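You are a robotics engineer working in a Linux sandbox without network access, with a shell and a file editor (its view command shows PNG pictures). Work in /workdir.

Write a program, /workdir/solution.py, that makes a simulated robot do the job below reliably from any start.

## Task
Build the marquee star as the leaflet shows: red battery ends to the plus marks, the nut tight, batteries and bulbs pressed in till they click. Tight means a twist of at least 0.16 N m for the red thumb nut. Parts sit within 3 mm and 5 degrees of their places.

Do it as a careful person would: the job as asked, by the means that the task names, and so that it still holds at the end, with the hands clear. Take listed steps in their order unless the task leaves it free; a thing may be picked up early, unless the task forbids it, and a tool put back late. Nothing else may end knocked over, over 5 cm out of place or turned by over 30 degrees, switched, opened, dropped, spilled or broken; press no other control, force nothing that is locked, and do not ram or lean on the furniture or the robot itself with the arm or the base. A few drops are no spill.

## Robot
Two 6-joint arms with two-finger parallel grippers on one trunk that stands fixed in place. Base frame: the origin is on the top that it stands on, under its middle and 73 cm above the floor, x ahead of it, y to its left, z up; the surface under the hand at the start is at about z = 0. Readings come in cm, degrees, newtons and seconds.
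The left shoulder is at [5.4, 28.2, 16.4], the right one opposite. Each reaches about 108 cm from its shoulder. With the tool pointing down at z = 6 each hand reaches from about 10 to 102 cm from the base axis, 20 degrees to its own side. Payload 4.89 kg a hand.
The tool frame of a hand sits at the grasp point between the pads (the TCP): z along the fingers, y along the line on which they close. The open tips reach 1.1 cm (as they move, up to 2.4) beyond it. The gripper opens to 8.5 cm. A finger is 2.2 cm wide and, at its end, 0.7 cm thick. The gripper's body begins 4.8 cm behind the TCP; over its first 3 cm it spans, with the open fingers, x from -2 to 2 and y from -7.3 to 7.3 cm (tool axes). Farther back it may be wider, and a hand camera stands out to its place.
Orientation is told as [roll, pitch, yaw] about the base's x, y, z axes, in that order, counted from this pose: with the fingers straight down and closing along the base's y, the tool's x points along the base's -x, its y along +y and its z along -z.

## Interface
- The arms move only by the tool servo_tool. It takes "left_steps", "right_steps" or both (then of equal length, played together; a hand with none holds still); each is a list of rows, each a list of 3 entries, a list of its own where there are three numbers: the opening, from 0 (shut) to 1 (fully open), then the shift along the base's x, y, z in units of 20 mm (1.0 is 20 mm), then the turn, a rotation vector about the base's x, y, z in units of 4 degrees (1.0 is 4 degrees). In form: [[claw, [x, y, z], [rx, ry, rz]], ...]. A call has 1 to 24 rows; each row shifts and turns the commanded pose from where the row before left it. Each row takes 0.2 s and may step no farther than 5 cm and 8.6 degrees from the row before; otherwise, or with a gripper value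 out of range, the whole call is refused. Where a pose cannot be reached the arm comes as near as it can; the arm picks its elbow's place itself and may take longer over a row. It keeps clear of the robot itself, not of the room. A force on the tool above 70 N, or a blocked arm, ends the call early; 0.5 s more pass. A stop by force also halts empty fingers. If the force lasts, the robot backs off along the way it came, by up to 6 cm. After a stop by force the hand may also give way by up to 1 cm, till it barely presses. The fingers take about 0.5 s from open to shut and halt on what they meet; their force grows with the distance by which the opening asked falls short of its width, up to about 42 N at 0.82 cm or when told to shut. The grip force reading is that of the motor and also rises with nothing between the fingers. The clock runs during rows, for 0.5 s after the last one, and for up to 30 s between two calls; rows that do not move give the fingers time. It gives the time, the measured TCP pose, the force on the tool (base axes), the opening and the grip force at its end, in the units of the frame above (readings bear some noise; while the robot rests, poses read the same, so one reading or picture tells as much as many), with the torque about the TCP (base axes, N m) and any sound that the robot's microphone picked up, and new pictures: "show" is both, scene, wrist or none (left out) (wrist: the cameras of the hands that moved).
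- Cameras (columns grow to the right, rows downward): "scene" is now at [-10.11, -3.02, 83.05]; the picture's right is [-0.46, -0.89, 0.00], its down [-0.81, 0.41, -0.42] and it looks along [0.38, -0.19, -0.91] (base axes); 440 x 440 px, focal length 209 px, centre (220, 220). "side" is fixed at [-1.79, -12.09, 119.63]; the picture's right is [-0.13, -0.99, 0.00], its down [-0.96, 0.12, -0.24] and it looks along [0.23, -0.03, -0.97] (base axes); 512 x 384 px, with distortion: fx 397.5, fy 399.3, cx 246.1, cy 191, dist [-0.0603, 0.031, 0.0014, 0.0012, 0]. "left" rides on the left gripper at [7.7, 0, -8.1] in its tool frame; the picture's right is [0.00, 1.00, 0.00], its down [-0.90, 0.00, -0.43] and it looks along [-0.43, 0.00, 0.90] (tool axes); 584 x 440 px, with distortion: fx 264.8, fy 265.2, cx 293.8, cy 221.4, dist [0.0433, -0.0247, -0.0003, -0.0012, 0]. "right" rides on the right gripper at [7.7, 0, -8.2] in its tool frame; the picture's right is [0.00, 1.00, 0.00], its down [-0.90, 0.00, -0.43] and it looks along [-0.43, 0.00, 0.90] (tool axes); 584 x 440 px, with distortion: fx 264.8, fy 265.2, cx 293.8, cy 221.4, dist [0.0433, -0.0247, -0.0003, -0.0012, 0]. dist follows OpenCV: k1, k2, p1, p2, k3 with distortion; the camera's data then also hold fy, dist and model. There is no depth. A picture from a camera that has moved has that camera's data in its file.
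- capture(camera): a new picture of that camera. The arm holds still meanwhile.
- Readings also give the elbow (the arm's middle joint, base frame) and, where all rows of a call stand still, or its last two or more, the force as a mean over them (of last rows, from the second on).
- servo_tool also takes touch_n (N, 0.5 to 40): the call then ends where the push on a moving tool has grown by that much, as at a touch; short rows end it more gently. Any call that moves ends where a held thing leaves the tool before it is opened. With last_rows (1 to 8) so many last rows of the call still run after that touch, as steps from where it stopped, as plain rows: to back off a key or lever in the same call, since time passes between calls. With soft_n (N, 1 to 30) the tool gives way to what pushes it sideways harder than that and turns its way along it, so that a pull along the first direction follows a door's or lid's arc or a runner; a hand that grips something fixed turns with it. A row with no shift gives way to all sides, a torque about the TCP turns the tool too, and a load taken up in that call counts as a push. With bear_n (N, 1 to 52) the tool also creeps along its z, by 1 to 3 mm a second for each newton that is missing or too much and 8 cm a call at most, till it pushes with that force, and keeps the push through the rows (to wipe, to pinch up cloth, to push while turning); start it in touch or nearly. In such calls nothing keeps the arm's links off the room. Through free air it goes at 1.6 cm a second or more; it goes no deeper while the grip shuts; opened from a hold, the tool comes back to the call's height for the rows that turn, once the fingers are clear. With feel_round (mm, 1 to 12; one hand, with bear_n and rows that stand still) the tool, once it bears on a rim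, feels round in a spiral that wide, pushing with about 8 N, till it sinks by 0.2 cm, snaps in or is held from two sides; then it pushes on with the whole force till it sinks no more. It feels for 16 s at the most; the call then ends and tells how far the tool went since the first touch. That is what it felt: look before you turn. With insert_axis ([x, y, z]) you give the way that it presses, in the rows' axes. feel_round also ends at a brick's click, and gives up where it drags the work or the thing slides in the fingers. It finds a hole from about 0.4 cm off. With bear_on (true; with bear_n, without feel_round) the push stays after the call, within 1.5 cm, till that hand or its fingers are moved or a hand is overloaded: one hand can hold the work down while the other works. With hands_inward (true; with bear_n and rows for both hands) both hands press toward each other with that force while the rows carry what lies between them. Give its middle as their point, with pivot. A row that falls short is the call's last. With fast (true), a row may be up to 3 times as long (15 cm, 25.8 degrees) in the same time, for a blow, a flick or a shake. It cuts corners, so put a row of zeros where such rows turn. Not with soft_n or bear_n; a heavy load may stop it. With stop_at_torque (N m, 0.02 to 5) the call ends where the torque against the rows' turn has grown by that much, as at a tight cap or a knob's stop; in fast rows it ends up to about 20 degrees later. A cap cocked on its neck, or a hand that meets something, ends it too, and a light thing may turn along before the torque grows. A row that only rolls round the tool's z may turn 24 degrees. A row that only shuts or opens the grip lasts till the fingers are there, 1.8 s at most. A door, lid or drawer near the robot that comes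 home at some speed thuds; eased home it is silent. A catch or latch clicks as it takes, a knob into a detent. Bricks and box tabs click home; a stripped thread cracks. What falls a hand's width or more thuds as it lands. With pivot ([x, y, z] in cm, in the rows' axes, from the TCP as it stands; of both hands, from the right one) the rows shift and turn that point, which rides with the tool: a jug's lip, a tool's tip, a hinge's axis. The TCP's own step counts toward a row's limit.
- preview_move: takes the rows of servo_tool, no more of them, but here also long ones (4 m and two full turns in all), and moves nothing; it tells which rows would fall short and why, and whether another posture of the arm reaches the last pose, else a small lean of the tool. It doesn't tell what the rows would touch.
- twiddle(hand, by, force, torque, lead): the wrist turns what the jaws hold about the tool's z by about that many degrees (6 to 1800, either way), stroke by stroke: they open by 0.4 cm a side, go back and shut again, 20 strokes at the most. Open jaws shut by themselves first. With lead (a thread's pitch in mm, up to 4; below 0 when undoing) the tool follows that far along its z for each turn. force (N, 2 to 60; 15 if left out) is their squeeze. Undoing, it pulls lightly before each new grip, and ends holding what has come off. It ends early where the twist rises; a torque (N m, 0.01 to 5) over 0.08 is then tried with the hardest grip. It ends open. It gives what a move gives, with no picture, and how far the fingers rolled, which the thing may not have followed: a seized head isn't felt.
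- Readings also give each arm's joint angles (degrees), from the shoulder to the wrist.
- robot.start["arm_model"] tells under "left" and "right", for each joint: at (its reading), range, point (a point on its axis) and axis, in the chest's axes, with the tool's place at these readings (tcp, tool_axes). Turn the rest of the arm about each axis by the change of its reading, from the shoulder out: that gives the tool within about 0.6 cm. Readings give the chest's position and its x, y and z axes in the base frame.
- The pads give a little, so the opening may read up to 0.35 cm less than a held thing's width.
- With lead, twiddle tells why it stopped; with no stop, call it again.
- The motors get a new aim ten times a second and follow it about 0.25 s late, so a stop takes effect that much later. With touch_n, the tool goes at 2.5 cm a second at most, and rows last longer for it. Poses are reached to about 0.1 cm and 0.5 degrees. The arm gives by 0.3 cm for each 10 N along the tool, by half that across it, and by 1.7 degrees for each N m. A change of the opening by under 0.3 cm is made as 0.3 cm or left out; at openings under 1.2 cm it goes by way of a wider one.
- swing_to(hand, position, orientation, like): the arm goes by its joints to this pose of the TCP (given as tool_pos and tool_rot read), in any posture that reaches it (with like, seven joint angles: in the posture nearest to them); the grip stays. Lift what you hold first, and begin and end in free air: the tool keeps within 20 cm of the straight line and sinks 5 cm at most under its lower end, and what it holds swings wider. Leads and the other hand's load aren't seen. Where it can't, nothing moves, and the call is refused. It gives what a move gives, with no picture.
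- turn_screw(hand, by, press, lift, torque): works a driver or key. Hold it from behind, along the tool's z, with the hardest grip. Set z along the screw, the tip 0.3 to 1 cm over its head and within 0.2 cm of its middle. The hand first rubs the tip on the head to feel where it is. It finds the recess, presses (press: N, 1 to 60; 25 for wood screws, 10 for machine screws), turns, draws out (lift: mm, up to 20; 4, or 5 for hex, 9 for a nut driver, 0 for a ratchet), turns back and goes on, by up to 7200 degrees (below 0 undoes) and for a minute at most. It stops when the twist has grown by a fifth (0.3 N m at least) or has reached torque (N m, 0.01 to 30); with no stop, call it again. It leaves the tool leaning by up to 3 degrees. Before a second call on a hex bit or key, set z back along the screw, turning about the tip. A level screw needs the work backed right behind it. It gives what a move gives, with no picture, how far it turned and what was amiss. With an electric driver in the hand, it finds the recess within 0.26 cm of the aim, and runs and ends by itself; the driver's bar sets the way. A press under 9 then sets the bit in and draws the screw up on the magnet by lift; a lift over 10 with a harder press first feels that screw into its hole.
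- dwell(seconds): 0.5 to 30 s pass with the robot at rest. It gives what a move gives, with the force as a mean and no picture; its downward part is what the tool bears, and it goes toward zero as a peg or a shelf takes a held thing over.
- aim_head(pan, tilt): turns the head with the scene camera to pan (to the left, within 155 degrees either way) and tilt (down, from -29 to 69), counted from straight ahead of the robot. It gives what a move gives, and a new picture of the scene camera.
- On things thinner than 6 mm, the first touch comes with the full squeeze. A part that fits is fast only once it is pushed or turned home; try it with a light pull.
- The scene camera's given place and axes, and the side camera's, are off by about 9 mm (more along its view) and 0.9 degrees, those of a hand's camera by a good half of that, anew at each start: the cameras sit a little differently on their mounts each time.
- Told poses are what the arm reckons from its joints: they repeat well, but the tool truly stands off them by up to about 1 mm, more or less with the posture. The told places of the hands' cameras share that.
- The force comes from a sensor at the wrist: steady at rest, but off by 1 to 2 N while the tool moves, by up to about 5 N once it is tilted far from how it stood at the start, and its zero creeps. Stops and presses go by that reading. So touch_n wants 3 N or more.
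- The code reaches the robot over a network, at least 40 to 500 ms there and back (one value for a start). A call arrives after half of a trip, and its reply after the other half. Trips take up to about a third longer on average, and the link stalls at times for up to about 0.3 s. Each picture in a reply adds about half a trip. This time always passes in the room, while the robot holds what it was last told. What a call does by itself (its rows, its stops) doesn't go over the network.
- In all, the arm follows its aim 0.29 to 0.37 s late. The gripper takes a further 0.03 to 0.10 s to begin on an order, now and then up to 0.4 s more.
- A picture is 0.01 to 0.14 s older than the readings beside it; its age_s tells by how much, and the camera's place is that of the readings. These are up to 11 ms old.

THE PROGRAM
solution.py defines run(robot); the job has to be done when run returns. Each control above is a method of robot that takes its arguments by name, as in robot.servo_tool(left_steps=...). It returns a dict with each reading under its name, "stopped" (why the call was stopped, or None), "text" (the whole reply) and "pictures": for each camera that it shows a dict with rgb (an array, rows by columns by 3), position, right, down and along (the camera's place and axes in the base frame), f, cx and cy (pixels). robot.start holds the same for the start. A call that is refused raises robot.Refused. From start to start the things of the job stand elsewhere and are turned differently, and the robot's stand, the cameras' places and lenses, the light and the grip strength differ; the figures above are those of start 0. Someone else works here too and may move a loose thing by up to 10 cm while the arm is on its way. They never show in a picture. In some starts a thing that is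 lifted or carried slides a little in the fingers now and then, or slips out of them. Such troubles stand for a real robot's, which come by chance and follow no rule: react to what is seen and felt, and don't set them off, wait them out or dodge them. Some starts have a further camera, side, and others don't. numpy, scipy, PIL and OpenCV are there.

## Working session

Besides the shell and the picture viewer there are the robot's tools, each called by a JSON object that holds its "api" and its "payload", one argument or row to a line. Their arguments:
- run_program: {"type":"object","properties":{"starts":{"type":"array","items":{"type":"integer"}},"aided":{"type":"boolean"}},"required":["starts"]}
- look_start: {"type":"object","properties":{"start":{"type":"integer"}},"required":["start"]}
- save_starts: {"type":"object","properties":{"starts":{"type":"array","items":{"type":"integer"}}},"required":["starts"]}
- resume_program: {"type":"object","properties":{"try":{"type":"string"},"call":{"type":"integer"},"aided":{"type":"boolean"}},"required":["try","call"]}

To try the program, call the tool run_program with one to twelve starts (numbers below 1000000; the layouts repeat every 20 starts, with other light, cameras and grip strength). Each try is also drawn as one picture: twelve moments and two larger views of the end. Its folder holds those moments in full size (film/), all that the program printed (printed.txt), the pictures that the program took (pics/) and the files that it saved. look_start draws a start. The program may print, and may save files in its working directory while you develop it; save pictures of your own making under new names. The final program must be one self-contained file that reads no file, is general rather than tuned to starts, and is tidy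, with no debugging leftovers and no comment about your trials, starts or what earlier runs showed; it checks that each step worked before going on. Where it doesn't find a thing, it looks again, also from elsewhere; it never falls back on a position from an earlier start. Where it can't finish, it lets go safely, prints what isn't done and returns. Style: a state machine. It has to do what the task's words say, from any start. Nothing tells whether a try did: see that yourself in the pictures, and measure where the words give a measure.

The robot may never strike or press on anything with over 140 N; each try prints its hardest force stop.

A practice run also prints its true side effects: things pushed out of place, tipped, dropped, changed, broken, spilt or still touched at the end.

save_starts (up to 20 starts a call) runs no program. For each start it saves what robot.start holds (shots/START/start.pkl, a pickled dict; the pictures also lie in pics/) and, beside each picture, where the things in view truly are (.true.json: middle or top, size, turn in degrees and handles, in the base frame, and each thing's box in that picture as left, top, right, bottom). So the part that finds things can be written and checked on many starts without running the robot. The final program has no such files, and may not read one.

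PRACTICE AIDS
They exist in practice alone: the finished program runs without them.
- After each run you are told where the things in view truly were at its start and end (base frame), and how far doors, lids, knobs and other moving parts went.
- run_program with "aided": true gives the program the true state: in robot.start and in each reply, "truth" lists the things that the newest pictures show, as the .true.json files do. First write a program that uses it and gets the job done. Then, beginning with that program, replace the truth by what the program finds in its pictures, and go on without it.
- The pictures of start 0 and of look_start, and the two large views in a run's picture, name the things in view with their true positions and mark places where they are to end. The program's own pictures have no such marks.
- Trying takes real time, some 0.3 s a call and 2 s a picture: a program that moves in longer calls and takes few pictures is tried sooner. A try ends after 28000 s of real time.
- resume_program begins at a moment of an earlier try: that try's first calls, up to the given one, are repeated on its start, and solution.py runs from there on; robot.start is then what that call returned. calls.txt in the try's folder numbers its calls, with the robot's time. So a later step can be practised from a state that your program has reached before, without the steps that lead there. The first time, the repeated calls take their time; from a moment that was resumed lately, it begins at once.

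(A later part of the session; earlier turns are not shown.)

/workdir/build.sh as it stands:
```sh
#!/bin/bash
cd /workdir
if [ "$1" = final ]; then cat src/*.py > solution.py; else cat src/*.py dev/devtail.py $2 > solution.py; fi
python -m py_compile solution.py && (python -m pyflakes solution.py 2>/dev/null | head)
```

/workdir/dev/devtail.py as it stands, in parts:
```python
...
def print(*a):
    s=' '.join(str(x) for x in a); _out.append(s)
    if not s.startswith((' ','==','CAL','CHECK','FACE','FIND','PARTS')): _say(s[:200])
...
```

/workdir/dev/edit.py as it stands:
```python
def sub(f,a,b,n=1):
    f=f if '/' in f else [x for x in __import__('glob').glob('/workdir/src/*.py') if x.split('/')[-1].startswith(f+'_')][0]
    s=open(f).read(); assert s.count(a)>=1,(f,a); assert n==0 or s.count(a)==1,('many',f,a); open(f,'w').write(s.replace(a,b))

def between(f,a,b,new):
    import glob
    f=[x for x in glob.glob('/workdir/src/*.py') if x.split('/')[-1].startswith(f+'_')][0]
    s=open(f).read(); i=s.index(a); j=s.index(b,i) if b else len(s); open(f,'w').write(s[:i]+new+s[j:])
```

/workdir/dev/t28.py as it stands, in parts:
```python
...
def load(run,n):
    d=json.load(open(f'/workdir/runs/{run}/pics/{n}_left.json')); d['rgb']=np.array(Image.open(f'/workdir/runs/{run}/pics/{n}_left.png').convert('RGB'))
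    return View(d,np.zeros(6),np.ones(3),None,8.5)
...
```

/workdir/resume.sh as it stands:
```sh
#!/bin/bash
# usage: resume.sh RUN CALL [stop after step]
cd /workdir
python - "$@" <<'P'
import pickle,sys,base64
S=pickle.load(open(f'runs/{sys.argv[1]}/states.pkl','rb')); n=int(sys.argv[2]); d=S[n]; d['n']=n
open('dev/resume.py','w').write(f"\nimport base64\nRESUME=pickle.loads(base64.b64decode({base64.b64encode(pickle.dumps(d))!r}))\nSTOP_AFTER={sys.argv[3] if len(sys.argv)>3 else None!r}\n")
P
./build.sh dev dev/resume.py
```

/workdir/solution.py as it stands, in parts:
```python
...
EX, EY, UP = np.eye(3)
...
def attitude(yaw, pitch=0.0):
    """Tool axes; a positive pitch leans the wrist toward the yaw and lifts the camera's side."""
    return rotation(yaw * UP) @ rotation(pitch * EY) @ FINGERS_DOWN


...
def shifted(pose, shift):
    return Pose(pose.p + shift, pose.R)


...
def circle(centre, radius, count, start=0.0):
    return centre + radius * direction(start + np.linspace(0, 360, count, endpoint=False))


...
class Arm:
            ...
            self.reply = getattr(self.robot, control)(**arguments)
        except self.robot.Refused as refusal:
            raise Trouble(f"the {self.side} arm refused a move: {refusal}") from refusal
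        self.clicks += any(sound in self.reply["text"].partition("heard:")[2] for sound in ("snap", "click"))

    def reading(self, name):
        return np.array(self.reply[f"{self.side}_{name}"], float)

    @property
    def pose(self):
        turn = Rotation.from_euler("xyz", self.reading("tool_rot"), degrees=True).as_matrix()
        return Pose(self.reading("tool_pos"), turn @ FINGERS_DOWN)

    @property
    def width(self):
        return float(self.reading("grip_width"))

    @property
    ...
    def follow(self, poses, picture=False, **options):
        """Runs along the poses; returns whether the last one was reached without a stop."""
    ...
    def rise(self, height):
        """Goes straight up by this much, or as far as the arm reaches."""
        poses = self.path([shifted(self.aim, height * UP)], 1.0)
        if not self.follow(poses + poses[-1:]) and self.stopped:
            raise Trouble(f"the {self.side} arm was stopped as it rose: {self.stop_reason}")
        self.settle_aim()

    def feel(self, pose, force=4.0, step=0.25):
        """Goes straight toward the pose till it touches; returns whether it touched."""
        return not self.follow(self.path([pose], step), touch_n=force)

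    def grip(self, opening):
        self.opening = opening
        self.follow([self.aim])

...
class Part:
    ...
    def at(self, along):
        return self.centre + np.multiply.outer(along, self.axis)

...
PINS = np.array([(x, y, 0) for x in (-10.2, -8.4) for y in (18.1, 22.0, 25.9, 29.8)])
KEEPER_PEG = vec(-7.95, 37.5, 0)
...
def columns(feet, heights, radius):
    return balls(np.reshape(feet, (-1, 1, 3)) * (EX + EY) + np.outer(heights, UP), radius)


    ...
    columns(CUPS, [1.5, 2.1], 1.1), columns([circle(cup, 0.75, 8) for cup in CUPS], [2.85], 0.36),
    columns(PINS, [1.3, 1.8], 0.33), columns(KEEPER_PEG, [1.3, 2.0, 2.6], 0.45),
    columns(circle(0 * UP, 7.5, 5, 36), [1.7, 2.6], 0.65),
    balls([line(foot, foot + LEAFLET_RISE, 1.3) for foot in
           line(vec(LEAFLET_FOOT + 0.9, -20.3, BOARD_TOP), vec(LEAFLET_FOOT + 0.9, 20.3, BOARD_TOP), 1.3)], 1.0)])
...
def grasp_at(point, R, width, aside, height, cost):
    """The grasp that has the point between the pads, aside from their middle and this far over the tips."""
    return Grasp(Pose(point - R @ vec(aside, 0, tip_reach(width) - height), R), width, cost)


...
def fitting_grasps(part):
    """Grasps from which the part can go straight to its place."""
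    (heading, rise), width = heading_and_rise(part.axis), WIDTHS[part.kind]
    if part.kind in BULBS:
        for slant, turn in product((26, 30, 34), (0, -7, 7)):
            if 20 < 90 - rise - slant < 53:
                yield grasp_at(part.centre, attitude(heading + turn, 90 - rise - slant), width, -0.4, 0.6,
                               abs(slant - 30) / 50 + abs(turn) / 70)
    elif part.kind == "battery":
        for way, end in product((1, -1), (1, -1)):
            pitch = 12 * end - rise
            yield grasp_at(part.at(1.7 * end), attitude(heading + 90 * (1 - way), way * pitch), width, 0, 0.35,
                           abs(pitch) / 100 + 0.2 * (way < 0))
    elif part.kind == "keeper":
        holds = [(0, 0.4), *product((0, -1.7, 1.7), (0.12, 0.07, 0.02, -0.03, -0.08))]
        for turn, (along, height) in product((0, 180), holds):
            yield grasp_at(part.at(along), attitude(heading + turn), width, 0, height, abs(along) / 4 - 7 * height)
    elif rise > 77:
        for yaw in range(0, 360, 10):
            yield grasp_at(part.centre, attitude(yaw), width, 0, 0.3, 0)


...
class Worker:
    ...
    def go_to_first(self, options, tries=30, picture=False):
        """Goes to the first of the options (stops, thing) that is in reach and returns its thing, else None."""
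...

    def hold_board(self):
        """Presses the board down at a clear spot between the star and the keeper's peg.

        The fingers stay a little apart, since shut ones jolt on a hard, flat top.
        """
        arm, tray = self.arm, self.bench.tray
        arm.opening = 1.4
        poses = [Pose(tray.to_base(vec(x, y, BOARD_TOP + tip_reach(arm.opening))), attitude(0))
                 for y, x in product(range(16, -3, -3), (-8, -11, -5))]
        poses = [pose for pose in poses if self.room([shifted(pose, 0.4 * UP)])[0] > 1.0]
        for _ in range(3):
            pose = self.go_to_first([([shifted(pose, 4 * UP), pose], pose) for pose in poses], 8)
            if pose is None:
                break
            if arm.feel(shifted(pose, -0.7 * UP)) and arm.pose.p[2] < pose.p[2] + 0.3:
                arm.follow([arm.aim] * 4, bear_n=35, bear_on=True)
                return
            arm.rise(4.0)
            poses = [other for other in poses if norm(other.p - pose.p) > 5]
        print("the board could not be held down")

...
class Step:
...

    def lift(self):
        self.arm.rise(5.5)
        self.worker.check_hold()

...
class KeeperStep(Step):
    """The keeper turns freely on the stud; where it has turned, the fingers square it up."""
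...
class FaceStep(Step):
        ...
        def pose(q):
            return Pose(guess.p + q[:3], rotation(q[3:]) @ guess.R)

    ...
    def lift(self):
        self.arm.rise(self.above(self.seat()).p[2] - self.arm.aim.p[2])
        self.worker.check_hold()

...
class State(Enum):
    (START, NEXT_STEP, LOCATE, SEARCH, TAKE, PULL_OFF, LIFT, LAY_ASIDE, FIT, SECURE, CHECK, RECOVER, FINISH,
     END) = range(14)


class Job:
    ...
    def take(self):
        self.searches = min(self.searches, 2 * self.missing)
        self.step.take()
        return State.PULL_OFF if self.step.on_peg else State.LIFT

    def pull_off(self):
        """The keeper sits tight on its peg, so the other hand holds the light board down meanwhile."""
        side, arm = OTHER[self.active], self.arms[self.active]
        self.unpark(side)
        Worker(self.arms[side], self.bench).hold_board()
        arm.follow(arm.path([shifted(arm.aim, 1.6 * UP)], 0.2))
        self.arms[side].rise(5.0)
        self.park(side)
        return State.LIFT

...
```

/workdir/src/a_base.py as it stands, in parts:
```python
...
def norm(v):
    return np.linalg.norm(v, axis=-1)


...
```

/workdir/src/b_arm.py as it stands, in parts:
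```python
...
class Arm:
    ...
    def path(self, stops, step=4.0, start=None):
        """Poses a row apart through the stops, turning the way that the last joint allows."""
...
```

```bash
cd /workdir; grep -v -E " no: |PARTS|== keeper:(locate|search|recover|lift|fit)" runs/046_start317/log.txt | cut -c1-190 | head -120
```

```text
== next [73]
  part [25.18 15.57  1.83] [ 1. -0.  0.] 0.71 true [25.2, 15.5, 1.9] err [-0.02  0.07 -0.07] tilt 0 yaw -90.0 z [1.7, 2.2]
== keeper:take [76 188.2]
    [80 198.1] {'touch_n': 4.0} [25.16, 15.53, 3.81] F [-1.1, 0.1, 0.1] w 3.29 
    [81 199.6] servo_t [25.14, 15.52, 3.82] F [-0.9, -1.2, 0.3] w 1.8 
== keeper:pull_off [81 199.6]
    [85 213.3] {'touch_n': 4.0} [25.16, -8.93, 3.34] F [0.3, 0.6, 0.9] w 1.44 stopped in row 18 (right hand): touch
    [86 215.8] {'bear_n': 35} [25.16, -8.89, 3.33] F [-5.3, -3.1, 35.4] w 1.27 
DROP 1 seats 2 held [0.   0.   2.02]
    [95 237.3] servo_t [25.18, 15.5, 9.03] F [-1.1, 0.2, 0.2] w 3.17 
    [96 238.7] servo_t [25.18, 15.5, 9.03] F [-0.9, 0.0, 0.3] w 0.0 
keeper: the part slipped out of the fingers
    [99 246.5] servo_t [33.16, -21.9, 10.72] F [-0.6, 0.4, 0.4] w 0.79 
  part [25.24 17.76  1.09] [1.   0.04 0.  ] 0.76 true [25.2, 17.7, 1.1] err [ 0.04  0.06 -0.01] tilt 0 yaw -88.0 z [0.9, 1.4]
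== keeper:take [131 328.7]
    [135 338.4] {'touch_n': 4.0} [26.93, 17.8, 3.94] F [-0.1, 0.7, 0.7] w 2.21 stopped in row 13 (left hand): touch
keeper: the fingers met something above the keeper
    [136 339.9] servo_t [26.98, 17.84, 3.94] F [1.3, 2.7, -0.4] w 3.0 
  part [25.22 17.76  1.01] [-1.   -0.03  0.  ] 0.74 true [25.2, 17.7, 1.1] err [ 0.02  0.06 -0.09] tilt 0 yaw -88.0 z [0.9, 1.4]
== keeper:take [141 353.4]
    [145 362.7] {'touch_n': 4.0} [26.92, 17.78, 4.09] F [0.0, 0.2, 0.4] w 2.35 stopped in row 12 (left hand): touch
keeper: the fingers met something above the keeper
    [146 364.2] servo_t [26.92, 17.78, 4.09] F [-0.3, -0.2, -0.3] w 3.17 
  part [25.23 17.77  1.11] [-1.   -0.03  0.  ] 0.74 true [25.2, 17.7, 1.1] err [0.03 0.07 0.01] tilt 0 yaw -88.0 z [0.9, 1.4]
== keeper:take [150 375.2]
    [154 385.7] {'touch_n': 4.0} [23.29, 17.65, 4.04] F [-0.6, 0.1, 0.9] w 3.17 stopped in row 13 (left hand): touch
keeper: the fingers met something above the keeper
    [155 387.2] servo_t [23.29, 17.65, 4.04] F [-0.5, 0.2, 0.5] w 4.0 
  part [25.25 17.77  1.1 ] [-1.   -0.03 -0.  ] 0.74 true [25.2, 17.7, 1.1] err [ 0.05  0.07 -0.  ] tilt 0 yaw -88.0 z [0.9, 1.4]
== keeper:take [159 396.4]
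    [163 408.5] {'touch_n': 4.0} [23.34, 17.64, 4.02] F [-0.6, 0.3, 0.7] w 3.19 stopped in row 13 (left hand): touch
keeper: the fingers met something above the keeper
    [164 410.1] servo_t [23.34, 17.64, 4.01] F [-0.7, 0.3, 0.5] w 4.0 
  part [25.24 17.77  1.11] [ 1.    0.03 -0.  ] 0.73 true [25.2, 17.7, 1.1] err [0.04 0.07 0.01] tilt 0 yaw -88.0 z [0.9, 1.4]
== keeper:take [168 420.9]
    [172 431.2] {'touch_n': 4.0} [25.24, 18.49, 2.82] F [-0.7, 0.3, 0.2] w 6.36 
    [173 433.3] servo_t [25.24, 18.49, 2.86] F [-1.0, 0.1, -0.9] w 5.8 
== keeper:lay_aside [174 435.9]
    [177 446.8] {'touch_n': 3.0} [40.48, 34.47, 2.48] F [-0.6, 0.3, 0.8] w 5.8 
    [178 448.3] {'touch_n': 3.0} [40.48, 34.49, 1.96] F [-1.2, -0.3, 0.3] w 5.8 
    [179 449.8] servo_t [40.48, 34.48, 1.96] F [-1.4, -0.1, 0.3] w 6.6 
  part [39.96 33.95  0.16] [-0.77  0.64 -0.  ] 0.79 true [40.0, 33.9, 0.2] err [-0.04  0.05 -0.04] tilt 0 yaw -130.0 z [0.0, 0.5]
== keeper:take [183 459.9]
    [187 469.1] {'touch_n': 4.0} [39.99, 33.93, 2.4] F [0.1, -0.1, -0.2] w 3.19 
    [188 470.7] servo_t [39.99, 33.93, 2.44] F [-0.7, 0.1, 0.3] w 1.8 
DROP 2 seats 2 held [0.   0.   2.35]
    [192 479.7] servo_t [25.43, 15.93, 8.44] F [-1.2, 0.0, -0.2] w 3.17 
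    [193 481.2] servo_t [25.43, 15.93, 8.44] F [-0.8, 0.2, -0.4] w 0.0 
keeper: the part slipped out of the fingers
    [196 488.9] servo_t [33.32, -21.98, 11.0] F [-0.6, 0.6, 0.3] w 0.79 
  part [25.7  17.48  1.04] [-0.99  0.16  0.  ] 0.73 true [25.7, 17.5, 1.1] err [ 0.   -0.02 -0.06] tilt 0 yaw -99.0 z [0.9, 1.4]
== keeper:take [228 566.5]
    [232 575.9] {'touch_n': 4.0} [27.44, 17.14, 4.0] F [-0.5, 0.3, 0.1] w 3.29 stopped in row 13 (left hand): touch
keeper: the fingers met something above the keeper
    [233 577.3] servo_t [27.43, 17.14, 4.0] F [-0.8, 0.1, -0.5] w 4.08 
  part [25.7  17.53  1.08] [ 0.99 -0.17  0.  ] 0.74 true [25.7, 17.5, 1.1] err [ 0.    0.03 -0.02] tilt 0 yaw -99.0 z [0.9, 1.4]
== keeper:take [238 590.8]
    [242 600.0] {'touch_n': 4.0} [27.38, 17.16, 4.04] F [-0.8, 0.2, 0.5] w 3.19 stopped in row 13 (left hand): touch
keeper: the fingers met something above the keeper
    [243 601.4] servo_t [27.37, 17.16, 4.03] F [-0.8, 0.4, 0.0] w 4.0 
  part [25.68 17.53  1.11] [-0.99  0.16  0.  ] 0.72 true [25.7, 17.5, 1.1] err [-0.02  0.03  0.01] tilt 0 yaw -99.0 z [0.9, 1.4]
== keeper:take [247 612.6]
    [251 622.8] {'touch_n': 4.0} [23.8, 17.87, 4.05] F [-0.8, 0.7, 0.5] w 3.19 stopped in row 12 (left hand): touch
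keeper: the fingers met something above the keeper
    [252 624.3] servo_t [23.79, 17.87, 4.05] F [-1.0, 0.6, 0.3] w 4.0 
  part [25.69 17.5   1.11] [-0.99  0.16  0.  ] 0.72 true [25.7, 17.5, 1.1] err [-0.01  0.    0.01] tilt 0 yaw -99.0 z [0.9, 1.4]
== keeper:take [256 633.0]
    [260 645.4] {'touch_n': 4.0} [23.71, 17.87, 4.05] F [-1.2, 0.8, 0.2] w 2.21 stopped in row 13 (left hand): touch
keeper: the fingers met something above the keeper
    [261 646.9] servo_t [23.72, 17.86, 4.08] F [-0.3, 0.4, 0.2] w 3.0 
  part [25.7  17.52  1.06] [-0.99  0.16 -0.  ] 0.72 true [25.7, 17.5, 1.1] err [-0.    0.02 -0.04] tilt 0 yaw -99.0 z [0.9, 1.4]
== keeper:take [265 658.1]
    [269 668.7] {'touch_n': 4.0} [25.61, 16.81, 2.83] F [-1.3, 0.5, -0.3] w 6.19 
    [270 670.8] servo_t [25.61, 16.8, 2.88] F [-0.5, -0.4, 1.8] w 5.8 
== keeper:lay_aside [271 673.3]
    [275 687.1] {'touch_n': 3.0} [40.44, 34.48, 2.46] F [-0.8, 0.1, 0.2] w 5.8 
    [276 688.7] {'touch_n': 3.0} [40.43, 34.49, 2.0] F [-1.1, 0.1, 0.0] w 5.8 
    [277 690.2] servo_t [40.43, 34.49, 2.0] F [-1.1, 0.1, 0.1] w 6.6 
  part [39.98 34.06  0.09] [-0.76  0.65  0.  ] 0.78 true [40.0, 34.0, 0.2] err [-0.02  0.06 -0.11] tilt 0 yaw 50.0 z [0.0, 0.5]
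== keeper:take [281 700.4]
    [285 709.5] {'touch_n': 4.0} [39.96, 34.05, 2.48] F [-0.4, 0.5, -0.2] w 3.19 
    [286 711.0] servo_t [39.96, 34.05, 2.49] F [-0.5, 0.3, 0.1] w 1.8 
DROP 3 seats 2 held [0.   0.   2.45]
    [289 717.0] servo_t [29.67, 21.37, 12.94] F [-0.3, 0.8, -0.7] w 0.0 heard: thud | stopped in row 10 (left hand): the held thing left the tool; the commanded pose is now the measured one
keeper: the left arm did not finish its move: the held thing left the tool
    [290 718.6] servo_t [29.67, 21.35, 12.93] F [0.0, 0.9, -0.5] w 0.79 
  part [31.95 26.79  0.11] [ 0.99 -0.11 -0.  ] 0.57 true [40.0, 34.0, 5.8] err [-8.05 -7.21 -5.69] tilt 0 yaw 50.0 z [5.5, 6.0]
== keeper:take [300 740.5]
    [304 750.3] {'touch_n': 4.0} [31.97, 26.76, 2.47] F [-0.8, 0.0, 0.4] w 3.29 
    [305 751.8] servo_t [31.98, 26.75, 2.48] F [-0.4, 0.0, 0.9] w 1.8 
DROP 4 seats 2 held [0.  0.  2.4]
    [309 761.0] servo_t [25.25, 14.93, 8.98] F [-0.4, -0.2, 0.0] w 3.17 
    [310 762.4] servo_t [25.25, 14.93, 8.98] F [-0.7, -0.2, 0.2] w 0.0 
keeper: the part slipped out of the fingers
    [313 770.2] servo_t [33.28, -21.87, 11.09] F [-0.6, 0.0, 0.7] w 0.79 
  part [25.15 14.81  2.01] [-0.16 -0.94 -0.29] 0.7 true [25.1, 14.7, 2.1] err [ 0.05  0.11 -0.09] tilt 160 yaw -9.0 z [0.9, 3.4]
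== keeper:take [345 850.8]
    [349 860.3] {'touch_n': 4.0} [25.2, 14.75, 4.01] F [-1.7, 1.0, -0.1] w 3.29 
    [350 861.8] servo_t [25.16, 14.78, 4.05] F [-2.7, 0.7, 2.5] w 1.8 
== keeper:pull_off [350 861.8]
    [354 875.6] {'touch_n': 4.0} [25.16, -8.92, 3.31] F [0.4, 0.5, 1.1] w 1.4 stopped in row 18 (right hand): touch
    [355 878.2] {'bear_n': 35} [25.14, -8.81, 3.3] F [-8.0, -1.5, 35.5] w 1.56 
DROP 5 seats 2 held [0.   0.   2.02]
    [364 902.0] servo_t [26.21, 15.58, 9.06] F [-0.7, 0.2, 0.1] w 3.17 
    [365 903.5] servo_t [26.21, 15.58, 9.06] F [-0.8, 0.0, -0.1] w 0.0 
keeper: the part slipped out of the fingers
    [369 914.0] servo_t [33.84, -21.88, 10.7] F [-1.9, 0.1, 0.7] w 0.79 
  part [26.62 15.64  1.78] [ 0.97 -0.01 -0.25] 0.72 true [26.6, 15.6, 2.0] err [ 0.02  0.04 -0.22] tilt 163 yaw 89.0 z [0.9, 3.1]
== keeper:take [402 996.4]
    [406 1006.4] {'touch_n': 4.0} [26.66, 15.51, 3.72] F [-0.7, 0.6, 0.0] w 3.29 
    [407 1007.9] servo_t [26.66, 15.51, 3.72] F [-0.2, 0.7, 0.3] w 1.8 
== keeper:pull_off [407 1007.9]
    [411 1021.5] {'touch_n': 4.0} [25.21, -8.89, 3.34] F [0.7, 0.4, 1.0] w 1.44 stopped in row 18 (right hand): touch
    [412 1024.2] {'bear_n': 35} [25.21, -8.77, 3.3] F [-3.9, -0.2, 32.5] w 1.08 
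DROP 6 seats 2 held [0.   0.   2.02]
    [421 1046.5] servo_t [24.23, 3.93, 9.01] F [-0.5, 0.9, -0.2] w 3.17 
    [422 1048.0] servo_t [24.23, 3.93, 9.01] F [-0.4, 0.9, 0.0] w 0.0 
keeper: the part slipped out of the fingers
    [425 1054.6] servo_t [32.79, -22.02, 10.69] F [0.0, 0.3, -0.5] w 0.79 
  part [24.47  3.57  1.24] [-0.99 -0.14  0.01] 0.71 true [24.5, 3.5, 1.6] err [-0.03  0.07 -0.36] tilt 149 yaw 98.0 z [0.9, 2.2]
```

```bash
cd /workdir; cat > dev/crops.py <<'E'
import json,glob,os,cv2,numpy as np
def crops(run,items,out,half=4):
    R=f'/workdir/runs/{run}/pics/'
    ns=sorted(int(os.path.basename(f).split('_')[0]) for f in glob.glob(R+'*_left.png'))
    def crop(n,p):
        j=json.load(open(R+f'{n:03d}_left.json'))
        d=np.array(p)-j['position']; z=d@np.array(j['along'])
        if z<1: return None
        u=j['cx']+j['f']*(d@np.array(j['right']))/z; v=j['cy']+j['f']*(d@np.array(j['down']))/z
        if not(20<u<564 and 20<v<250): return None
        r=j['f']*half/np.linalg.norm(d); im=cv2.imread(R+f'{n:03d}_left.png')
        M=np.array([[100/r,0,100-100/r*u],[0,100/r,100-100/r*v]])
        c=cv2.warpAffine(im,M,(200,200),flags=cv2.INTER_CUBIC); cv2.putText(c,f'{n} d{np.linalg.norm(d):.0f}',(3,14),0,0.45,(0,255,255),1); return c,np.linalg.norm(d)
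    rows=[]
    for p,lo,hi in items:
        cs=[(n,crop(n,p)) for n in ns if lo<=n<=hi]; cs=[(n,c) for n,c in cs if c]
        cs=sorted(cs,key=lambda e:e[1][1])[:6]; ims=[c[0] for n,c in sorted(cs,key=lambda e:e[0])]
        ims+=[np.zeros((200,200,3),np.uint8)]*(6-len(ims)); rows+=[np.hstack(ims)]
    cv2.imwrite(out,np.vstack(rows)); print(ns[0],ns[-1])
E
cd dev; python -c "
from crops import *
crops('046_start317',[((25.2,15.5,1.6),150,330),((24.5,3.5,1.7),455,490),((24.5,3.5,1.7),490,800)],'/workdir/view/drop.png')"; tail -25 ../runs/046_start317/log.txt | grep -v " no: " | cut -c1-150;  grep -A12 "true \[24.5, 3.5" ../runs/046_start317/log.txt | cut -c1-170
```

```text
100 690
PARTS ['gol', 'gol', 'gol', 'gol', 'gol', 'kee', 'nut', 'red', 'red', 'red', 'red', 'red', 'ros']
== keeper:locate [594 1434.1]
== keeper:search [603 1459.2]
PARTS ['gol', 'gol', 'gol', 'gol', 'gol', 'nut', 'red', 'red', 'red', 'red', 'red', 'ros']
== keeper:locate [627 1509.3]
== keeper:search [627 1509.3]
keeper: no keeper was found
== keeper:finish [627 1509.3]
Not done: keeper, star face, rosette, thumb nut, red bulb 1, red bulb 2, red bulb 3, red bulb 4, red bulb 5, gold bulb 1, gold bulb 2, gold bulb 3, go
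  part [24.47  3.57  1.24] [-0.99 -0.14  0.01] 0.71 true [24.5, 3.5, 1.6] err [-0.03  0.07 -0.36] tilt 149 yaw 98.0 z [0.9, 2.2]
== keeper:take [435 1077.4]
    [439 1087.4] {'touch_n': 4.0} [24.53, 3.48, 3.47] F [-0.8, 0.4, -0.5] w 3.29 
    [440 1093.5] servo_t [24.48, 3.7, 3.4] F [-2.6, 6.9, -0.2] w 1.08 
keeper: the fingers did not close on the keeper as expected
== keeper:recover [440 1093.5]
    [441 1095.9] servo_t [24.48, 3.7, 3.4] F [-1.0, 0.0, -0.5] w 1.84 
== keeper:locate [442 1098.8]
== keeper:search [442 1098.8]
PARTS ['gol', 'gol', 'gol', 'gol', 'gol', 'nut', 'red', 'red', 'red', 'red', 'red', 'ros']
== keeper:locate [448 1109.1]
== keeper:search [448 1109.1]
PARTS ['gol', 'gol', 'gol', 'gol', 'gol', 'nut', 'red', 'red', 'red', 'red', 'red', 'ros']
```

View /workdir/view/drop.png

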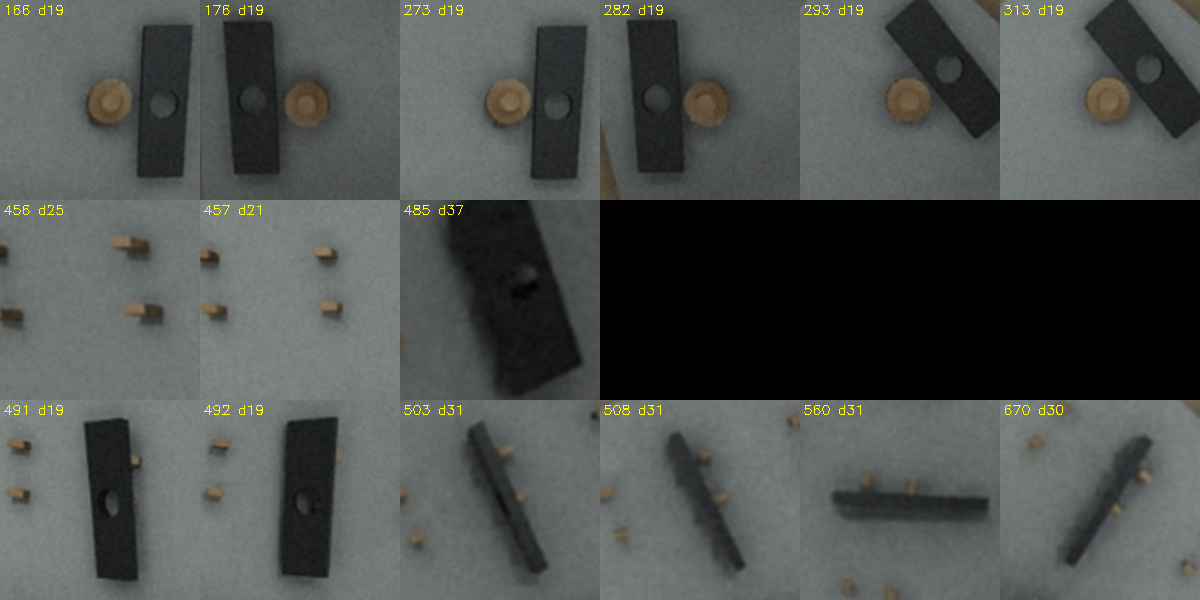

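```bash
cd /workdir; cat > dev/ex_pull.py <<'E'

def ktake(self):
    arm,w=self.arm,self.worker; part=self.part; part.centre[2]=1.9
    for along,height in ((1.8,0.35),(-1.8,0.35),(0,0.1),(0,0.45)):
        g=grasp_at(part.at(along),attitude(0),1.8,0,height,0)
        arm.opening=3.2
        w.go_to_first([([shifted(g.pose,3*UP),g.pose],1)])
        arm.feel(g.pose); arm.grip(0.0); F=[]
        for k in range(3):
            arm.follow([shifted(arm.aim,0.12*UP)]*4); F.append(float(arm.reading('wrist_force')[2]))
        print('PULL',along,height,'Fz',F,'z',arm.pose.p[2]-g.pose.p[2],'w',arm.width)
        arm.follow([g.pose]*3); arm.grip(3.2); arm.rise(3)
    raise ValueError('done')
KeeperStep.take=ktake
E
./resume.sh 042_start317 73 keeper; cat dev/ex_pull.py >> solution.py; python -m py_compile solution.py
```

```text
(no output)
```

{"api": "resume_program", "payload": {
  "try": "042_start317",
  "call": 73
}}

```text
start 317: the program ran to its end; ended at 266 s after 43 calls; force stops 0; side effects: none; picture: runs/047_start317/film.png
truly, at the start (base frame, cm): battery keeper middle [25.2, 15.5, 1.9], turned -90.0 degrees; star face middle [34.1, -59.8, 1.8], turned -60.0 degrees; glitter rosette middle [47.6, 3.0, 1.4], turned -140.0 degrees; teal battery middle [25.6, 9.7, 1.6], turned -9.0 degrees; teal battery middle [22.2, 19.8, 1.6], turned 0.0 degrees; red thumb nut middle [48.0, 28.8, 0.7], turned 132.0 degrees; red bulb middle [44.7, -3.8, 1.8], turned 91.0 degrees; red bulb middle [28.8, 21.7, 0.9], turned 49.0 degrees; red bulb middle [15.5, -1.5, 0.9], turned -111.0 degrees; red bulb middle [51.2, 15.1, 1.8], turned 44.0 degrees; red bulb middle [18.4, 6.7, 0.9], turned 169.0 degrees; gold bulb middle [45.2, 9.8, 1.8],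 turned 18.0 degrees; gold bulb middle [37.4, 25.6, 0.9], turned 62.0 degrees; gold bulb middle [43.5, 26.2, 0.9], turned 72.0 degrees; gold bulb middle [31.9, 4.5, 1.8], turned 157.0 degrees; gold bulb middle [26.5, 26.3, 0.9], turned 141.0 degrees
truly, at the end (base frame, cm): battery keeper middle [25.2, 15.6, 1.9], turned -90.0 degrees; star face middle [34.1, -59.8, 1.8], turned -60.0 degrees; glitter rosette middle [47.6, 3.0, 1.4], turned -140.0 degrees; teal battery middle [31.2, -22.0, 2.1], turned -89.0 degrees; teal battery middle [35.4, -22.0, 2.1], turned -90.0 degrees; red bulb middle [44.7, -3.7, 1.8], turned 92.0 degrees; red bulb middle [28.8, 21.7, 0.9], turned 49.0 degrees; red bulb middle [15.5, -1.5, 0.9], turned -111.0 degrees; red bulb middle [51.2, 15.1, 1.8], turned 45.0 degrees; red bulb middle [18.4, 6.7, 0.9], turned 169.0 degrees; gold bulb middle [45.2, 9.8, 1.8], turned 18.0 degrees; gold bulb middle [37.4, 25.6, 0.9], turned 62.0 degrees; gold bulb middle [43.5, 26.2, 0.9], turned 72.0 degrees; gold bulb middle [31.9, 4.5, 1.8], turned 150.0 degrees; gold bulb middle [26.5, 26.3, 0.9], turned 141.0 degrees; star shell middle [34.6, -22.0, 4.0], turned -90.0 degrees
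PULL 1.8 0.35 Fz [0.2, -0.7, -0.6] z 0.3218405811127689 w 1.8
PULL -1.8 0.35 Fz [-0.1, 0.2, 0.0] z 0.3148260855538978 w 1.8
PULL 0 0.1 Fz [0.5, 0.7, 0.6] z 0.3483333333333336 w 1.8
PULL 0 0.45 Fz [-2.1, -5.4, 0.0] z 0.3083333333333327 w 1.8
Traceback (most recent call last):
  File "solution.py", line 2001, in run
    try: job.run()
         ~~~~~~~^^
  File "solution.py", line 1716, in run
    state = getattr(self, state.name.lower())()
  File "solution.py", line 1953, in g
    r=f(self)
  File "solution.py", line 1834, in take
    self.step.take()
    ~~~~~~~~~~~~~~^^
  File "solution.py", line 2025, in ktake
    raise ValueError('done')
ValueError: done

real 130 sim 266.1 calls 116 left ['keeper'] 14
```

```bash
cd /workdir; cat > dev/e.py <<'E'
from edit import *
between('f','''        holds = [(0, 0.4), *product''','''    elif rise > 77:''','''        # A deep grip has to be off the middle, or it would also pinch the collar of the keeper's peg.
        holds = [(-1.8, 0.4), (1.8, 0.4), *product((0, -1.8, 1.8), (0.12, 0.07, 0.02, -0.03, -0.08))]
        for way, (along, height) in product((1, -1), holds):
            yield grasp_at(part.at(along), attitude(heading + 90 * (1 - way)), width, 0, height,
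                           abs(along) / 4 + 0.1 * (way * along < 0) - 7 * height)
''')
sub('e','''    columns(PINS, [1.3, 1.8], 0.33), columns(KEEPER_PEG, [1.3, 2.0, 2.6], 0.45),
    columns(circle(0 * UP, 7.5, 5, 36), [1.7, 2.6], 0.65),
''','''    columns(PINS, [1.3, 1.8], 0.33), columns(circle(0 * UP, 7.5, 5, 36), [1.7, 2.6], 0.65),
    columns(KEEPER_PEG, [2.0, 2.6], 0.45), columns(circle(KEEPER_PEG, 0.65, 12), [1.45], 0.25),
''')
between('g','''    def hold_board(self):''','''    @property
    def holding''','')
between('h','''    @property
    def on_peg''','''    def lift(self):''','')
between('i','''    def pull_off(self):''','''    def lift(self):''','')
sub('i','''        return State.PULL_OFF if self.step.on_peg else State.LIFT''','''        return State.LIFT''')
sub('i','''    (START, NEXT_STEP, LOCATE, SEARCH, TAKE, PULL_OFF, LIFT, LAY_ASIDE, FIT, SECURE, CHECK, RECOVER, FINISH,
     END) = range(14)''','''    START, NEXT_STEP, LOCATE, SEARCH, TAKE, LIFT, LAY_ASIDE, FIT, SECURE, CHECK, RECOVER, FINISH, END = range(13)''')
E
cd dev && python e.py; cd ..; grep -n "on_peg\|hold_board\|PULL\|KEEPER_PEG" src/*; ./resume.sh 042_start317 73 keeper; cp solution.py /tmp/s317.py
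```

```text
src/e_bench.py:7:KEEPER_PEG = vec(-7.95, 37.5, 0)
src/e_bench.py:18:    columns(KEEPER_PEG, [2.0, 2.6], 0.45), columns(circle(KEEPER_PEG, 0.65, 12), [1.45], 0.25),
```

{"api": "resume_program", "payload": {
  "try": "042_start317",
  "call": 73,
  "aided": true
}}

```text
start 317: the program ran to its end; ended at 243 s after 27 calls; force stops 0; side effects: none; picture: runs/048_start317/film.png
truly, at the start (base frame, cm): battery keeper middle [25.2, 15.5, 1.9], turned -90.0 degrees; star face middle [34.1, -59.8, 1.8], turned -60.0 degrees; glitter rosette middle [47.6, 3.0, 1.4], turned -140.0 degrees; teal battery middle [25.6, 9.7, 1.6], turned -9.0 degrees; teal battery middle [22.2, 19.8, 1.6], turned 0.0 degrees; red thumb nut middle [48.0, 28.8, 0.7], turned 132.0 degrees; red bulb middle [44.7, -3.8, 1.8], turned 91.0 degrees; red bulb middle [28.8, 21.7, 0.9], turned 49.0 degrees; red bulb middle [15.5, -1.5, 0.9], turned -111.0 degrees; red bulb middle [51.2, 15.1, 1.8], turned 44.0 degrees; red bulb middle [18.4, 6.7, 0.9], turned 169.0 degrees; gold bulb middle [45.2, 9.8, 1.8], turned 18.0 degrees; gold bulb middle [37.4, 25.6, 0.9], turned 62.0 degrees; gold bulb middle [43.5, 26.2, 0.9], turned 72.0 degrees; gold bulb middle [31.9, 4.5, 1.8], turned 157.0 degrees; gold bulb middle [26.5, 26.3, 0.9], turned 141.0 degrees
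truly, at the end (base frame, cm): battery keeper middle [33.3, -21.9, 3.0], turned -90.0 degrees; star face middle [34.1, -59.8, 1.8], turned -60.0 degrees; glitter rosette middle [47.6, 3.0, 1.4], turned -140.0 degrees; teal battery middle [31.2, -21.9, 2.1], turned -89.0 degrees; teal battery middle [35.4, -21.9, 2.1], turned -90.0 degrees; red bulb middle [44.7, -3.8, 1.8], turned 91.0 degrees; red bulb middle [28.8, 21.7, 0.9], turned 49.0 degrees; red bulb middle [15.5, -1.5, 0.9], turned -111.0 degrees; red bulb middle [51.2, 15.1, 1.8], turned 44.0 degrees; red bulb middle [18.4, 6.7, 0.9], turned 169.0 degrees; gold bulb middle [45.2, 9.8, 1.8], turned 18.0 degrees; gold bulb middle [37.4, 25.6, 0.9], turned 62.0 degrees; gold bulb middle [31.9, 4.5, 1.8], turned 151.0 degrees; gold bulb middle [26.5, 26.3, 0.9], turned 141.0 degrees; star shell middle [34.6, -21.9, 4.0], turned -90.0 degrees; marquee star project board middle [47.7, -22.0, 1.6], turned -90.0 degrees
real 88 sim 242.6 calls 100 left ['star face'] 13
```

```bash
cd /workdir; cut -c1-220 runs/048_start317/log.txt; ./resume.sh 042_start328 103 keeper
```

```text
== next [73]
== keeper:locate [73 0]
  part [25.17 15.58  1.83] [-1.  0.  0.] 0.7 true [25.2, 15.5, 1.9] err [-0.03  0.08 -0.07] tilt 0 yaw -90.0 z [1.7, 2.2]
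== keeper:take [76 188.1]
    [80 198.0] {'touch_n': 4.0} [27.04, 15.54, 3.83] F [-1.1, -0.4, -0.4] w 3.29 
    [81 199.4] servo_t [27.04, 15.54, 3.83] F [-0.8, -0.5, -0.1] w 1.8 
== keeper:lift [81 199.4]
== keeper:fit [82 201.9]
  inhand [84] [1.99 0.07 1.71] [ 1. -0. -0.] moved [ 0.19  0.07 -0.31] 0.0 s 0.68 lean,yaw 0.0 -0.0 true [33.2, -21.9, 8.8] err [-0.19  0.08  0.17] tilt 0 yaw -90.0 z [8.6, 9.0]
  TRACK [0.06 0.02 0.  ] 0.03
    [86 215.3] {'touch_n': 4.0} [35.15, -21.98, 5.45] F [-0.7, 0.3, 1.0] w 1.8 stopped in row 21 (left hand): touch
    [87 216.8] servo_t [35.15, -21.99, 5.45] F [-0.9, 0.1, 0.3] w 2.28 
== keeper:secure [88 219.3]
  TRACK [0.05 0.01 0.  ] 0.01
CHECK askew 2.346736629482706
    [94 231.6] {'touch_n': 4.0} [33.26, -21.89, 5.07] F [-0.4, 0.7, 0.6] w 3.19 
    [95 233.1] servo_t [33.25, -21.88, 5.07] F [-0.7, 0.3, 0.8] w 1.8 
    [96 235.0] servo_t [33.25, -21.88, 5.06] F [-0.6, 0.4, 0.4] w 2.23 
  TRACK [0.08 0.11 0.  ] -0.01
CHECK askew 0.38924926686388517
== keeper:check [100 242.6]
  goal [ 33.25 -21.81   3.02] true [33.3, -21.9, 3.0] err [-0.05  0.09  0.02] tilt 0 yaw -90.0 z [2.8, 3.2]
== next [100]
```

{"api": "resume_program", "payload": {
  "try": "042_start328",
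  "call": 103,
  "aided": true
}}

```text
start 328: the program ran to its end; ended at 235 s after 20 calls; force stops 0; side effects: none; picture: runs/049_start328/film.png
truly, at the start (base frame, cm): battery keeper middle [20.2, 5.5, 1.9], turned -90.0 degrees; star face middle [24.9, -64.4, 1.8], turned 95.0 degrees; glitter rosette middle [45.9, 8.2, 1.4], turned 87.0 degrees; teal battery middle [28.4, 3.2, 1.6], turned 154.0 degrees; teal battery middle [14.9, 2.9, 1.6], turned -92.0 degrees; red thumb nut middle [38.2, 1.5, 1.6], turned 20.0 degrees; red bulb middle [37.6, -7.0, 1.8], turned 37.0 degrees; red bulb middle [22.5, 14.2, 0.9], turned 85.0 degrees; red bulb middle [47.5, -6.8, 1.8], turned 63.0 degrees; red bulb middle [14.1, -1.4, 1.3], turned 120.0 degrees; red bulb middle [41.2, -10.1, 1.8], turned -62.0 degrees; gold bulb middle [36.7, 10.8, 1.3], turned 136.0 degrees; gold bulb middle [44.4, -2.7, 1.8], turned 26.0 degrees; gold bulb middle [44.1, 2.8, 1.8], turned -28.0 degrees; gold bulb middle [29.7, 13.9, 0.9], turned 58.0 degrees; gold bulb middle [13.1, -15.3, 0.9], turned -159.0 degrees
truly, at the end (base frame, cm): battery keeper middle [28.3, -32.0, 3.5], turned 89.0 degrees; star face middle [24.9, -64.4, 1.8], turned 95.0 degrees; glitter rosette middle [45.9, 8.2, 1.4], turned 87.0 degrees; teal battery middle [30.3, -32.0, 2.1], turned -91.0 degrees; teal battery middle [26.1, -32.0, 2.1], turned -90.0 degrees; red bulb middle [37.6, -7.0, 1.8], turned 37.0 degrees; red bulb middle [47.5, -6.8, 1.8], turned 63.0 degrees; red bulb middle [14.1, -1.5, 1.3], turned 132.0 degrees; red bulb middle [41.2, -10.1, 1.8], turned -62.0 degrees; gold bulb middle [29.7, 13.9, 0.9], turned 58.0 degrees; gold bulb middle [13.1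, -15.3, 0.9], turned -159.0 degrees; star shell middle [29.5, -32.0, 4.0], turned -90.0 degrees; marquee star project board middle [42.7, -32.0, 1.6], turned -90.0 degrees; marquee star leaflet middle [56.6, -32.0, 14.2], turned -90.0 degrees
real 68 sim 234.5 calls 123 left ['star face'] 13
```

```bash
cd /workdir; cut -c1-220 runs/049_start328/log.txt
```

```text
== next [103]
== keeper:locate [103 0]
  part [20.25  5.54  1.83] [1.   0.   0.01] 0.77 true [20.2, 5.5, 1.9] err [ 0.05  0.04 -0.07] tilt 0 yaw -90.0 z [1.7, 2.2]
== keeper:take [107 201.7]
    [111 210.3] {'touch_n': 4.0} [18.47, 5.53, 3.81] F [-0.4, 0.2, 0.5] w 3.28 
    [112 211.4] servo_t [18.46, 5.53, 3.81] F [-0.6, 0.2, 0.9] w 1.8 
== keeper:lift [112 211.4]
== keeper:fit [113 213.5]
  inhand [116] [1.81 0.05 1.66] [ 1.    0.   -0.01] moved [ 0.01  0.05 -0.35] 0.0 s 0.72 lean,yaw 1.0 -0.0 true [28.3, -31.9, 8.8] err [-0.12 -0.01  0.24] tilt 0 yaw 90.0 z [8.6, 9.1]
  TRACK [0.   0.01 0.  ] 0.02
    [118 227.3] {'touch_n': 4.0} [30.01, -31.96, 5.46] F [0.1, 0.6, 2.8] w 1.8 
    [119 228.5] servo_t [30.0, -31.97, 5.35] F [0.2, 0.2, -0.1] w 2.27 
== keeper:secure [120 230.6]
  TRACK [0.01 0.03 0.  ] 0.05
CHECK askew 1.9830044018844575
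== keeper:check [123 234.5]
  goal [ 28.28 -31.92   3.03] true [28.3, -32.0, 3.5] err [-0.02  0.08 -0.47] tilt 12 yaw 89.0 z [2.6, 4.3]
== next [123]
```

```bash
cd /workdir; for f in runs/02[024]_*/log.txt runs/042_start317/log.txt; do echo "${f:5:13} $(awk '/keeper:fit/{p=1} /keeper:check/{p=0} p' $f | grep -E "touch_n|feel_round|inhand|askew" | sed -E "s/ +\[[0-9 .]+\] //; s/\{'touch_n': ([0-9.]+)\} \[[-0-9.]+, [-0-9.]+, ([0-9.]+)\] F \[[^]]*, ([-0-9.]+)\].*hand\): touch/T\2/; s/\{'touch_n': ([0-9.]+)\} \[[-0-9.]+, [-0-9.]+, ([0-9.]+)\] F \[[^]]*, ([-0-9.]+)\].*/z\2 F\3/; s/.*feel_round.*/ROUND/; s/ +inhand \[[0-9]+\] (\[[^]]*\]).*/\1/; s/CHECK askew (.{4}).*/ask \1/" | tr '\n' ';')"; done; cd dev; python -c "
from crops import *
crops('049_start328',[((28.3,-31.95,3.3),100,400)],'/workdir/view/a.png',3.5)
crops('048_start317',[((33.3,-21.9,3.3),50,400)],'/workdir/view/b.png',3.5)
crops('045_start328',[((28.3,-31.95,3.3),100,700)],'/workdir/view/c.png',2)
cv2.imwrite('/workdir/view/drop.png',np.vstack([cv2.imread(f'/workdir/view/{k}.png') for k in 'abc']))"
```

```text
020_start33/l   inhand[ 0.2  -0.09  1.76] [ 1. -0. -0.] moved [ 0.2  -0.09 -0.26] 0.0 s 0.6 lean,yaw 0.0 -0.0 true [33.2, -21.9, 8.9] err [-0.17 -0.15  0.09] tilt 0 yaw -90.0 z [8.7, 9.1];T5.4;ROUND;z4.88 F0.6;ask -0.1;
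022_start58/l   inhand[0.2  0.1  1.63] [1. 0. 0.] moved [ 0.2   0.1  -0.39] 0.0 s 0.63 lean,yaw 0.0 0.0 true [33.3, -26.9, 9.0] err [-0.24  0.14  0.1 ] tilt 0 yaw -90.0 z [8.8, 9.2];T8.0;ROUND;z4.91 F0.0;ask 0.32;
022_start59/l   inhand[ 0.27 -0.04  1.62] [ 1.   -0.    0.01] moved [ 0.27 -0.04 -0.4 ] 0.0 s 0.52 lean,yaw 1.0 0.0 true [33.3, -31.9, 8.9] err [-0.23 -0.08  0.19] tilt 1 yaw -90.0 z [8.6, 9.1];T5.4;ROUND;z4.85 F-0.4;ask 0.39;
022_start60/l   inhand[0.3  0.06 1.63] [ 1. -0. -0.] moved [ 0.3   0.06 -0.4 ] 0.0 s 0.51 lean,yaw 0.0 0.0 true [28.2, -26.9, 8.9] err [-0.36  0.04  0.2 ] tilt 0 yaw -90.0 z [8.6, 9.1];T5.42;ROUND;z5.04 F-1.4;ask 0.60;
022_start62/l   inhand[0.08 0.08 2.08] [1. 0. 0.] moved [0.08 0.08 0.06] 0.0 s 0.53 lean,yaw 0.0 -0.0 true [33.4, -31.9, 8.9] err [-0.2   0.08 -0.12] tilt 0 yaw -90.0 z [8.6, 9.1];z5.16 F0.3;ask 0.00;
022_start63/l   inhand[ 0.16 -0.02  1.72] [1. 0. 0.] moved [ 0.16 -0.02 -0.3 ] 0.0 s 0.62 lean,yaw 0.0 0.0 true [33.2, -31.9, 8.9] err [-0.12 -0.02  0.13] tilt 0 yaw -90.0 z [8.7, 9.2];T5.4;ROUND;z4.82 F3.1;ask 0.23;
022_start65/l   inhand[-1.52  0.12  2.38] [1. 0. 0.] moved [0.18 0.12 0.08] 0.0 s 0.48 lean,yaw 0.0 -0.0 true [33.1, -11.9, 8.9] err [-0.2   0.12 -0.19] tilt 0 yaw -90.0 z [8.6, 9.1];T5.79;ROUND;z5.31 F-0.4;ask 2.36;z5.01 F0.4;ask 0.44;
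022_start67/l   inhand[ 0.23 -0.02  1.78] [1. 0. 0.] moved [ 0.23 -0.02 -0.24] 0.0 s 0.57 lean,yaw 0.0 -0.0 true [33.2, -22.0, 8.8] err [-0.29 -0.01  0.19] tilt 0 yaw -90.0 z [8.6, 9.0];T5.52;ROUND;z4.95 F0.3;ask 0.53;
022_start68/l   inhand[0.23 0.11 1.8 ] [ 1. -0.  0.] moved [ 0.23  0.11 -0.22] 0.0 s 0.56 lean,yaw 0.0 -0.0 true [28.4, -31.9, 8.8] err [-0.18  0.07  0.12] tilt 0 yaw -90.0 z [8.6, 9.0];T5.5;ROUND;T5.47;ROUND;z4.91 F0.6;ask 0.53;
022_start69/l   inhand[ 0.26 -0.02  1.59] [1. 0. 0.] moved [ 0.26 -0.02 -0.43] 0.0 s 0.57 lean,yaw 0.0 0.0 true [33.2, -21.8, 8.8] err [-0.18  0.04  0.29] tilt 0 yaw -90.0 z [8.6, 9.0];T8.18;ROUND;z5.04 F-0.1;ask 0.53;
022_start73/l   inhand[0.13 0.09 2.05] [ 1. -0.  0.] moved [0.13 0.09 0.02] 0.0 s 0.53 lean,yaw 0.0 0.0 true [33.2, -21.9, 8.8] err [-0.16  0.03 -0.13] tilt 0 yaw -90.0 z [8.5, 9.0];T5.5;ROUND;z4.99 F-0.6;ask 0.10;
022_start75/l   inhand[ 0.1  -0.    1.95] [ 1. -0. -0.] moved [ 0.1  -0.   -0.07] 0.0 s 0.55 lean,yaw 0.0 -0.0 true [33.4, -22.0, 8.8] err [-0.03  0.05 -0.02] tilt 0 yaw -90.0 z [8.6, 9.1];T5.46;ROUND;T5.44;ROUND;z4.95 F-0.1;ask 1.23;
022_start79/l   inhand[0.15 0.08 1.93] [ 1.   -0.    0.01] moved [ 0.15  0.08 -0.09] 0.0 s 0.55 lean,yaw 1.0 0.0 true [33.1, -31.9, 8.8] err [-0.06  0.01 -0.02] tilt 1 yaw -90.0 z [8.6, 9.1];T5.48;ROUND;z4.88 F0.4;ask 0.46;
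024_start101/   inhand[ 0.35 -0.09  1.57] [ 1. -0.  0.] moved [ 0.35 -0.09 -0.45] 0.0 s 0.59 lean,yaw 0.0 -0.0 true [33.2, -22.1, 8.9] err [-0.2  -0.14  0.3 ] tilt 0 yaw -90.0 z [8.7, 9.1];T9.12;ROUND;z5.39 F6.1;ask 2.39;z4.98 F0.2;ask 1.62;
024_start110/   inhand[0.22 0.04 1.73] [1. 0. 0.] moved [ 0.22  0.04 -0.29] 0.0 s 0.6 lean,yaw 0.0 0.0 true [33.3, -21.9, 8.8] err [-0.    0.    0.18] tilt 0 yaw -90.0 z [8.6, 9.1];T5.44;ROUND;z4.94 F1.1;ask 0.85;
042_start317/   inhand[0.11 0.07 1.91] [1. 0. 0.] moved [ 0.11  0.07 -0.11] 0.0 s 0.59 lean,yaw 0.0 0.0 ;z4.87 F0.4;ask 0.51;
133 153
101 131
131 758
```

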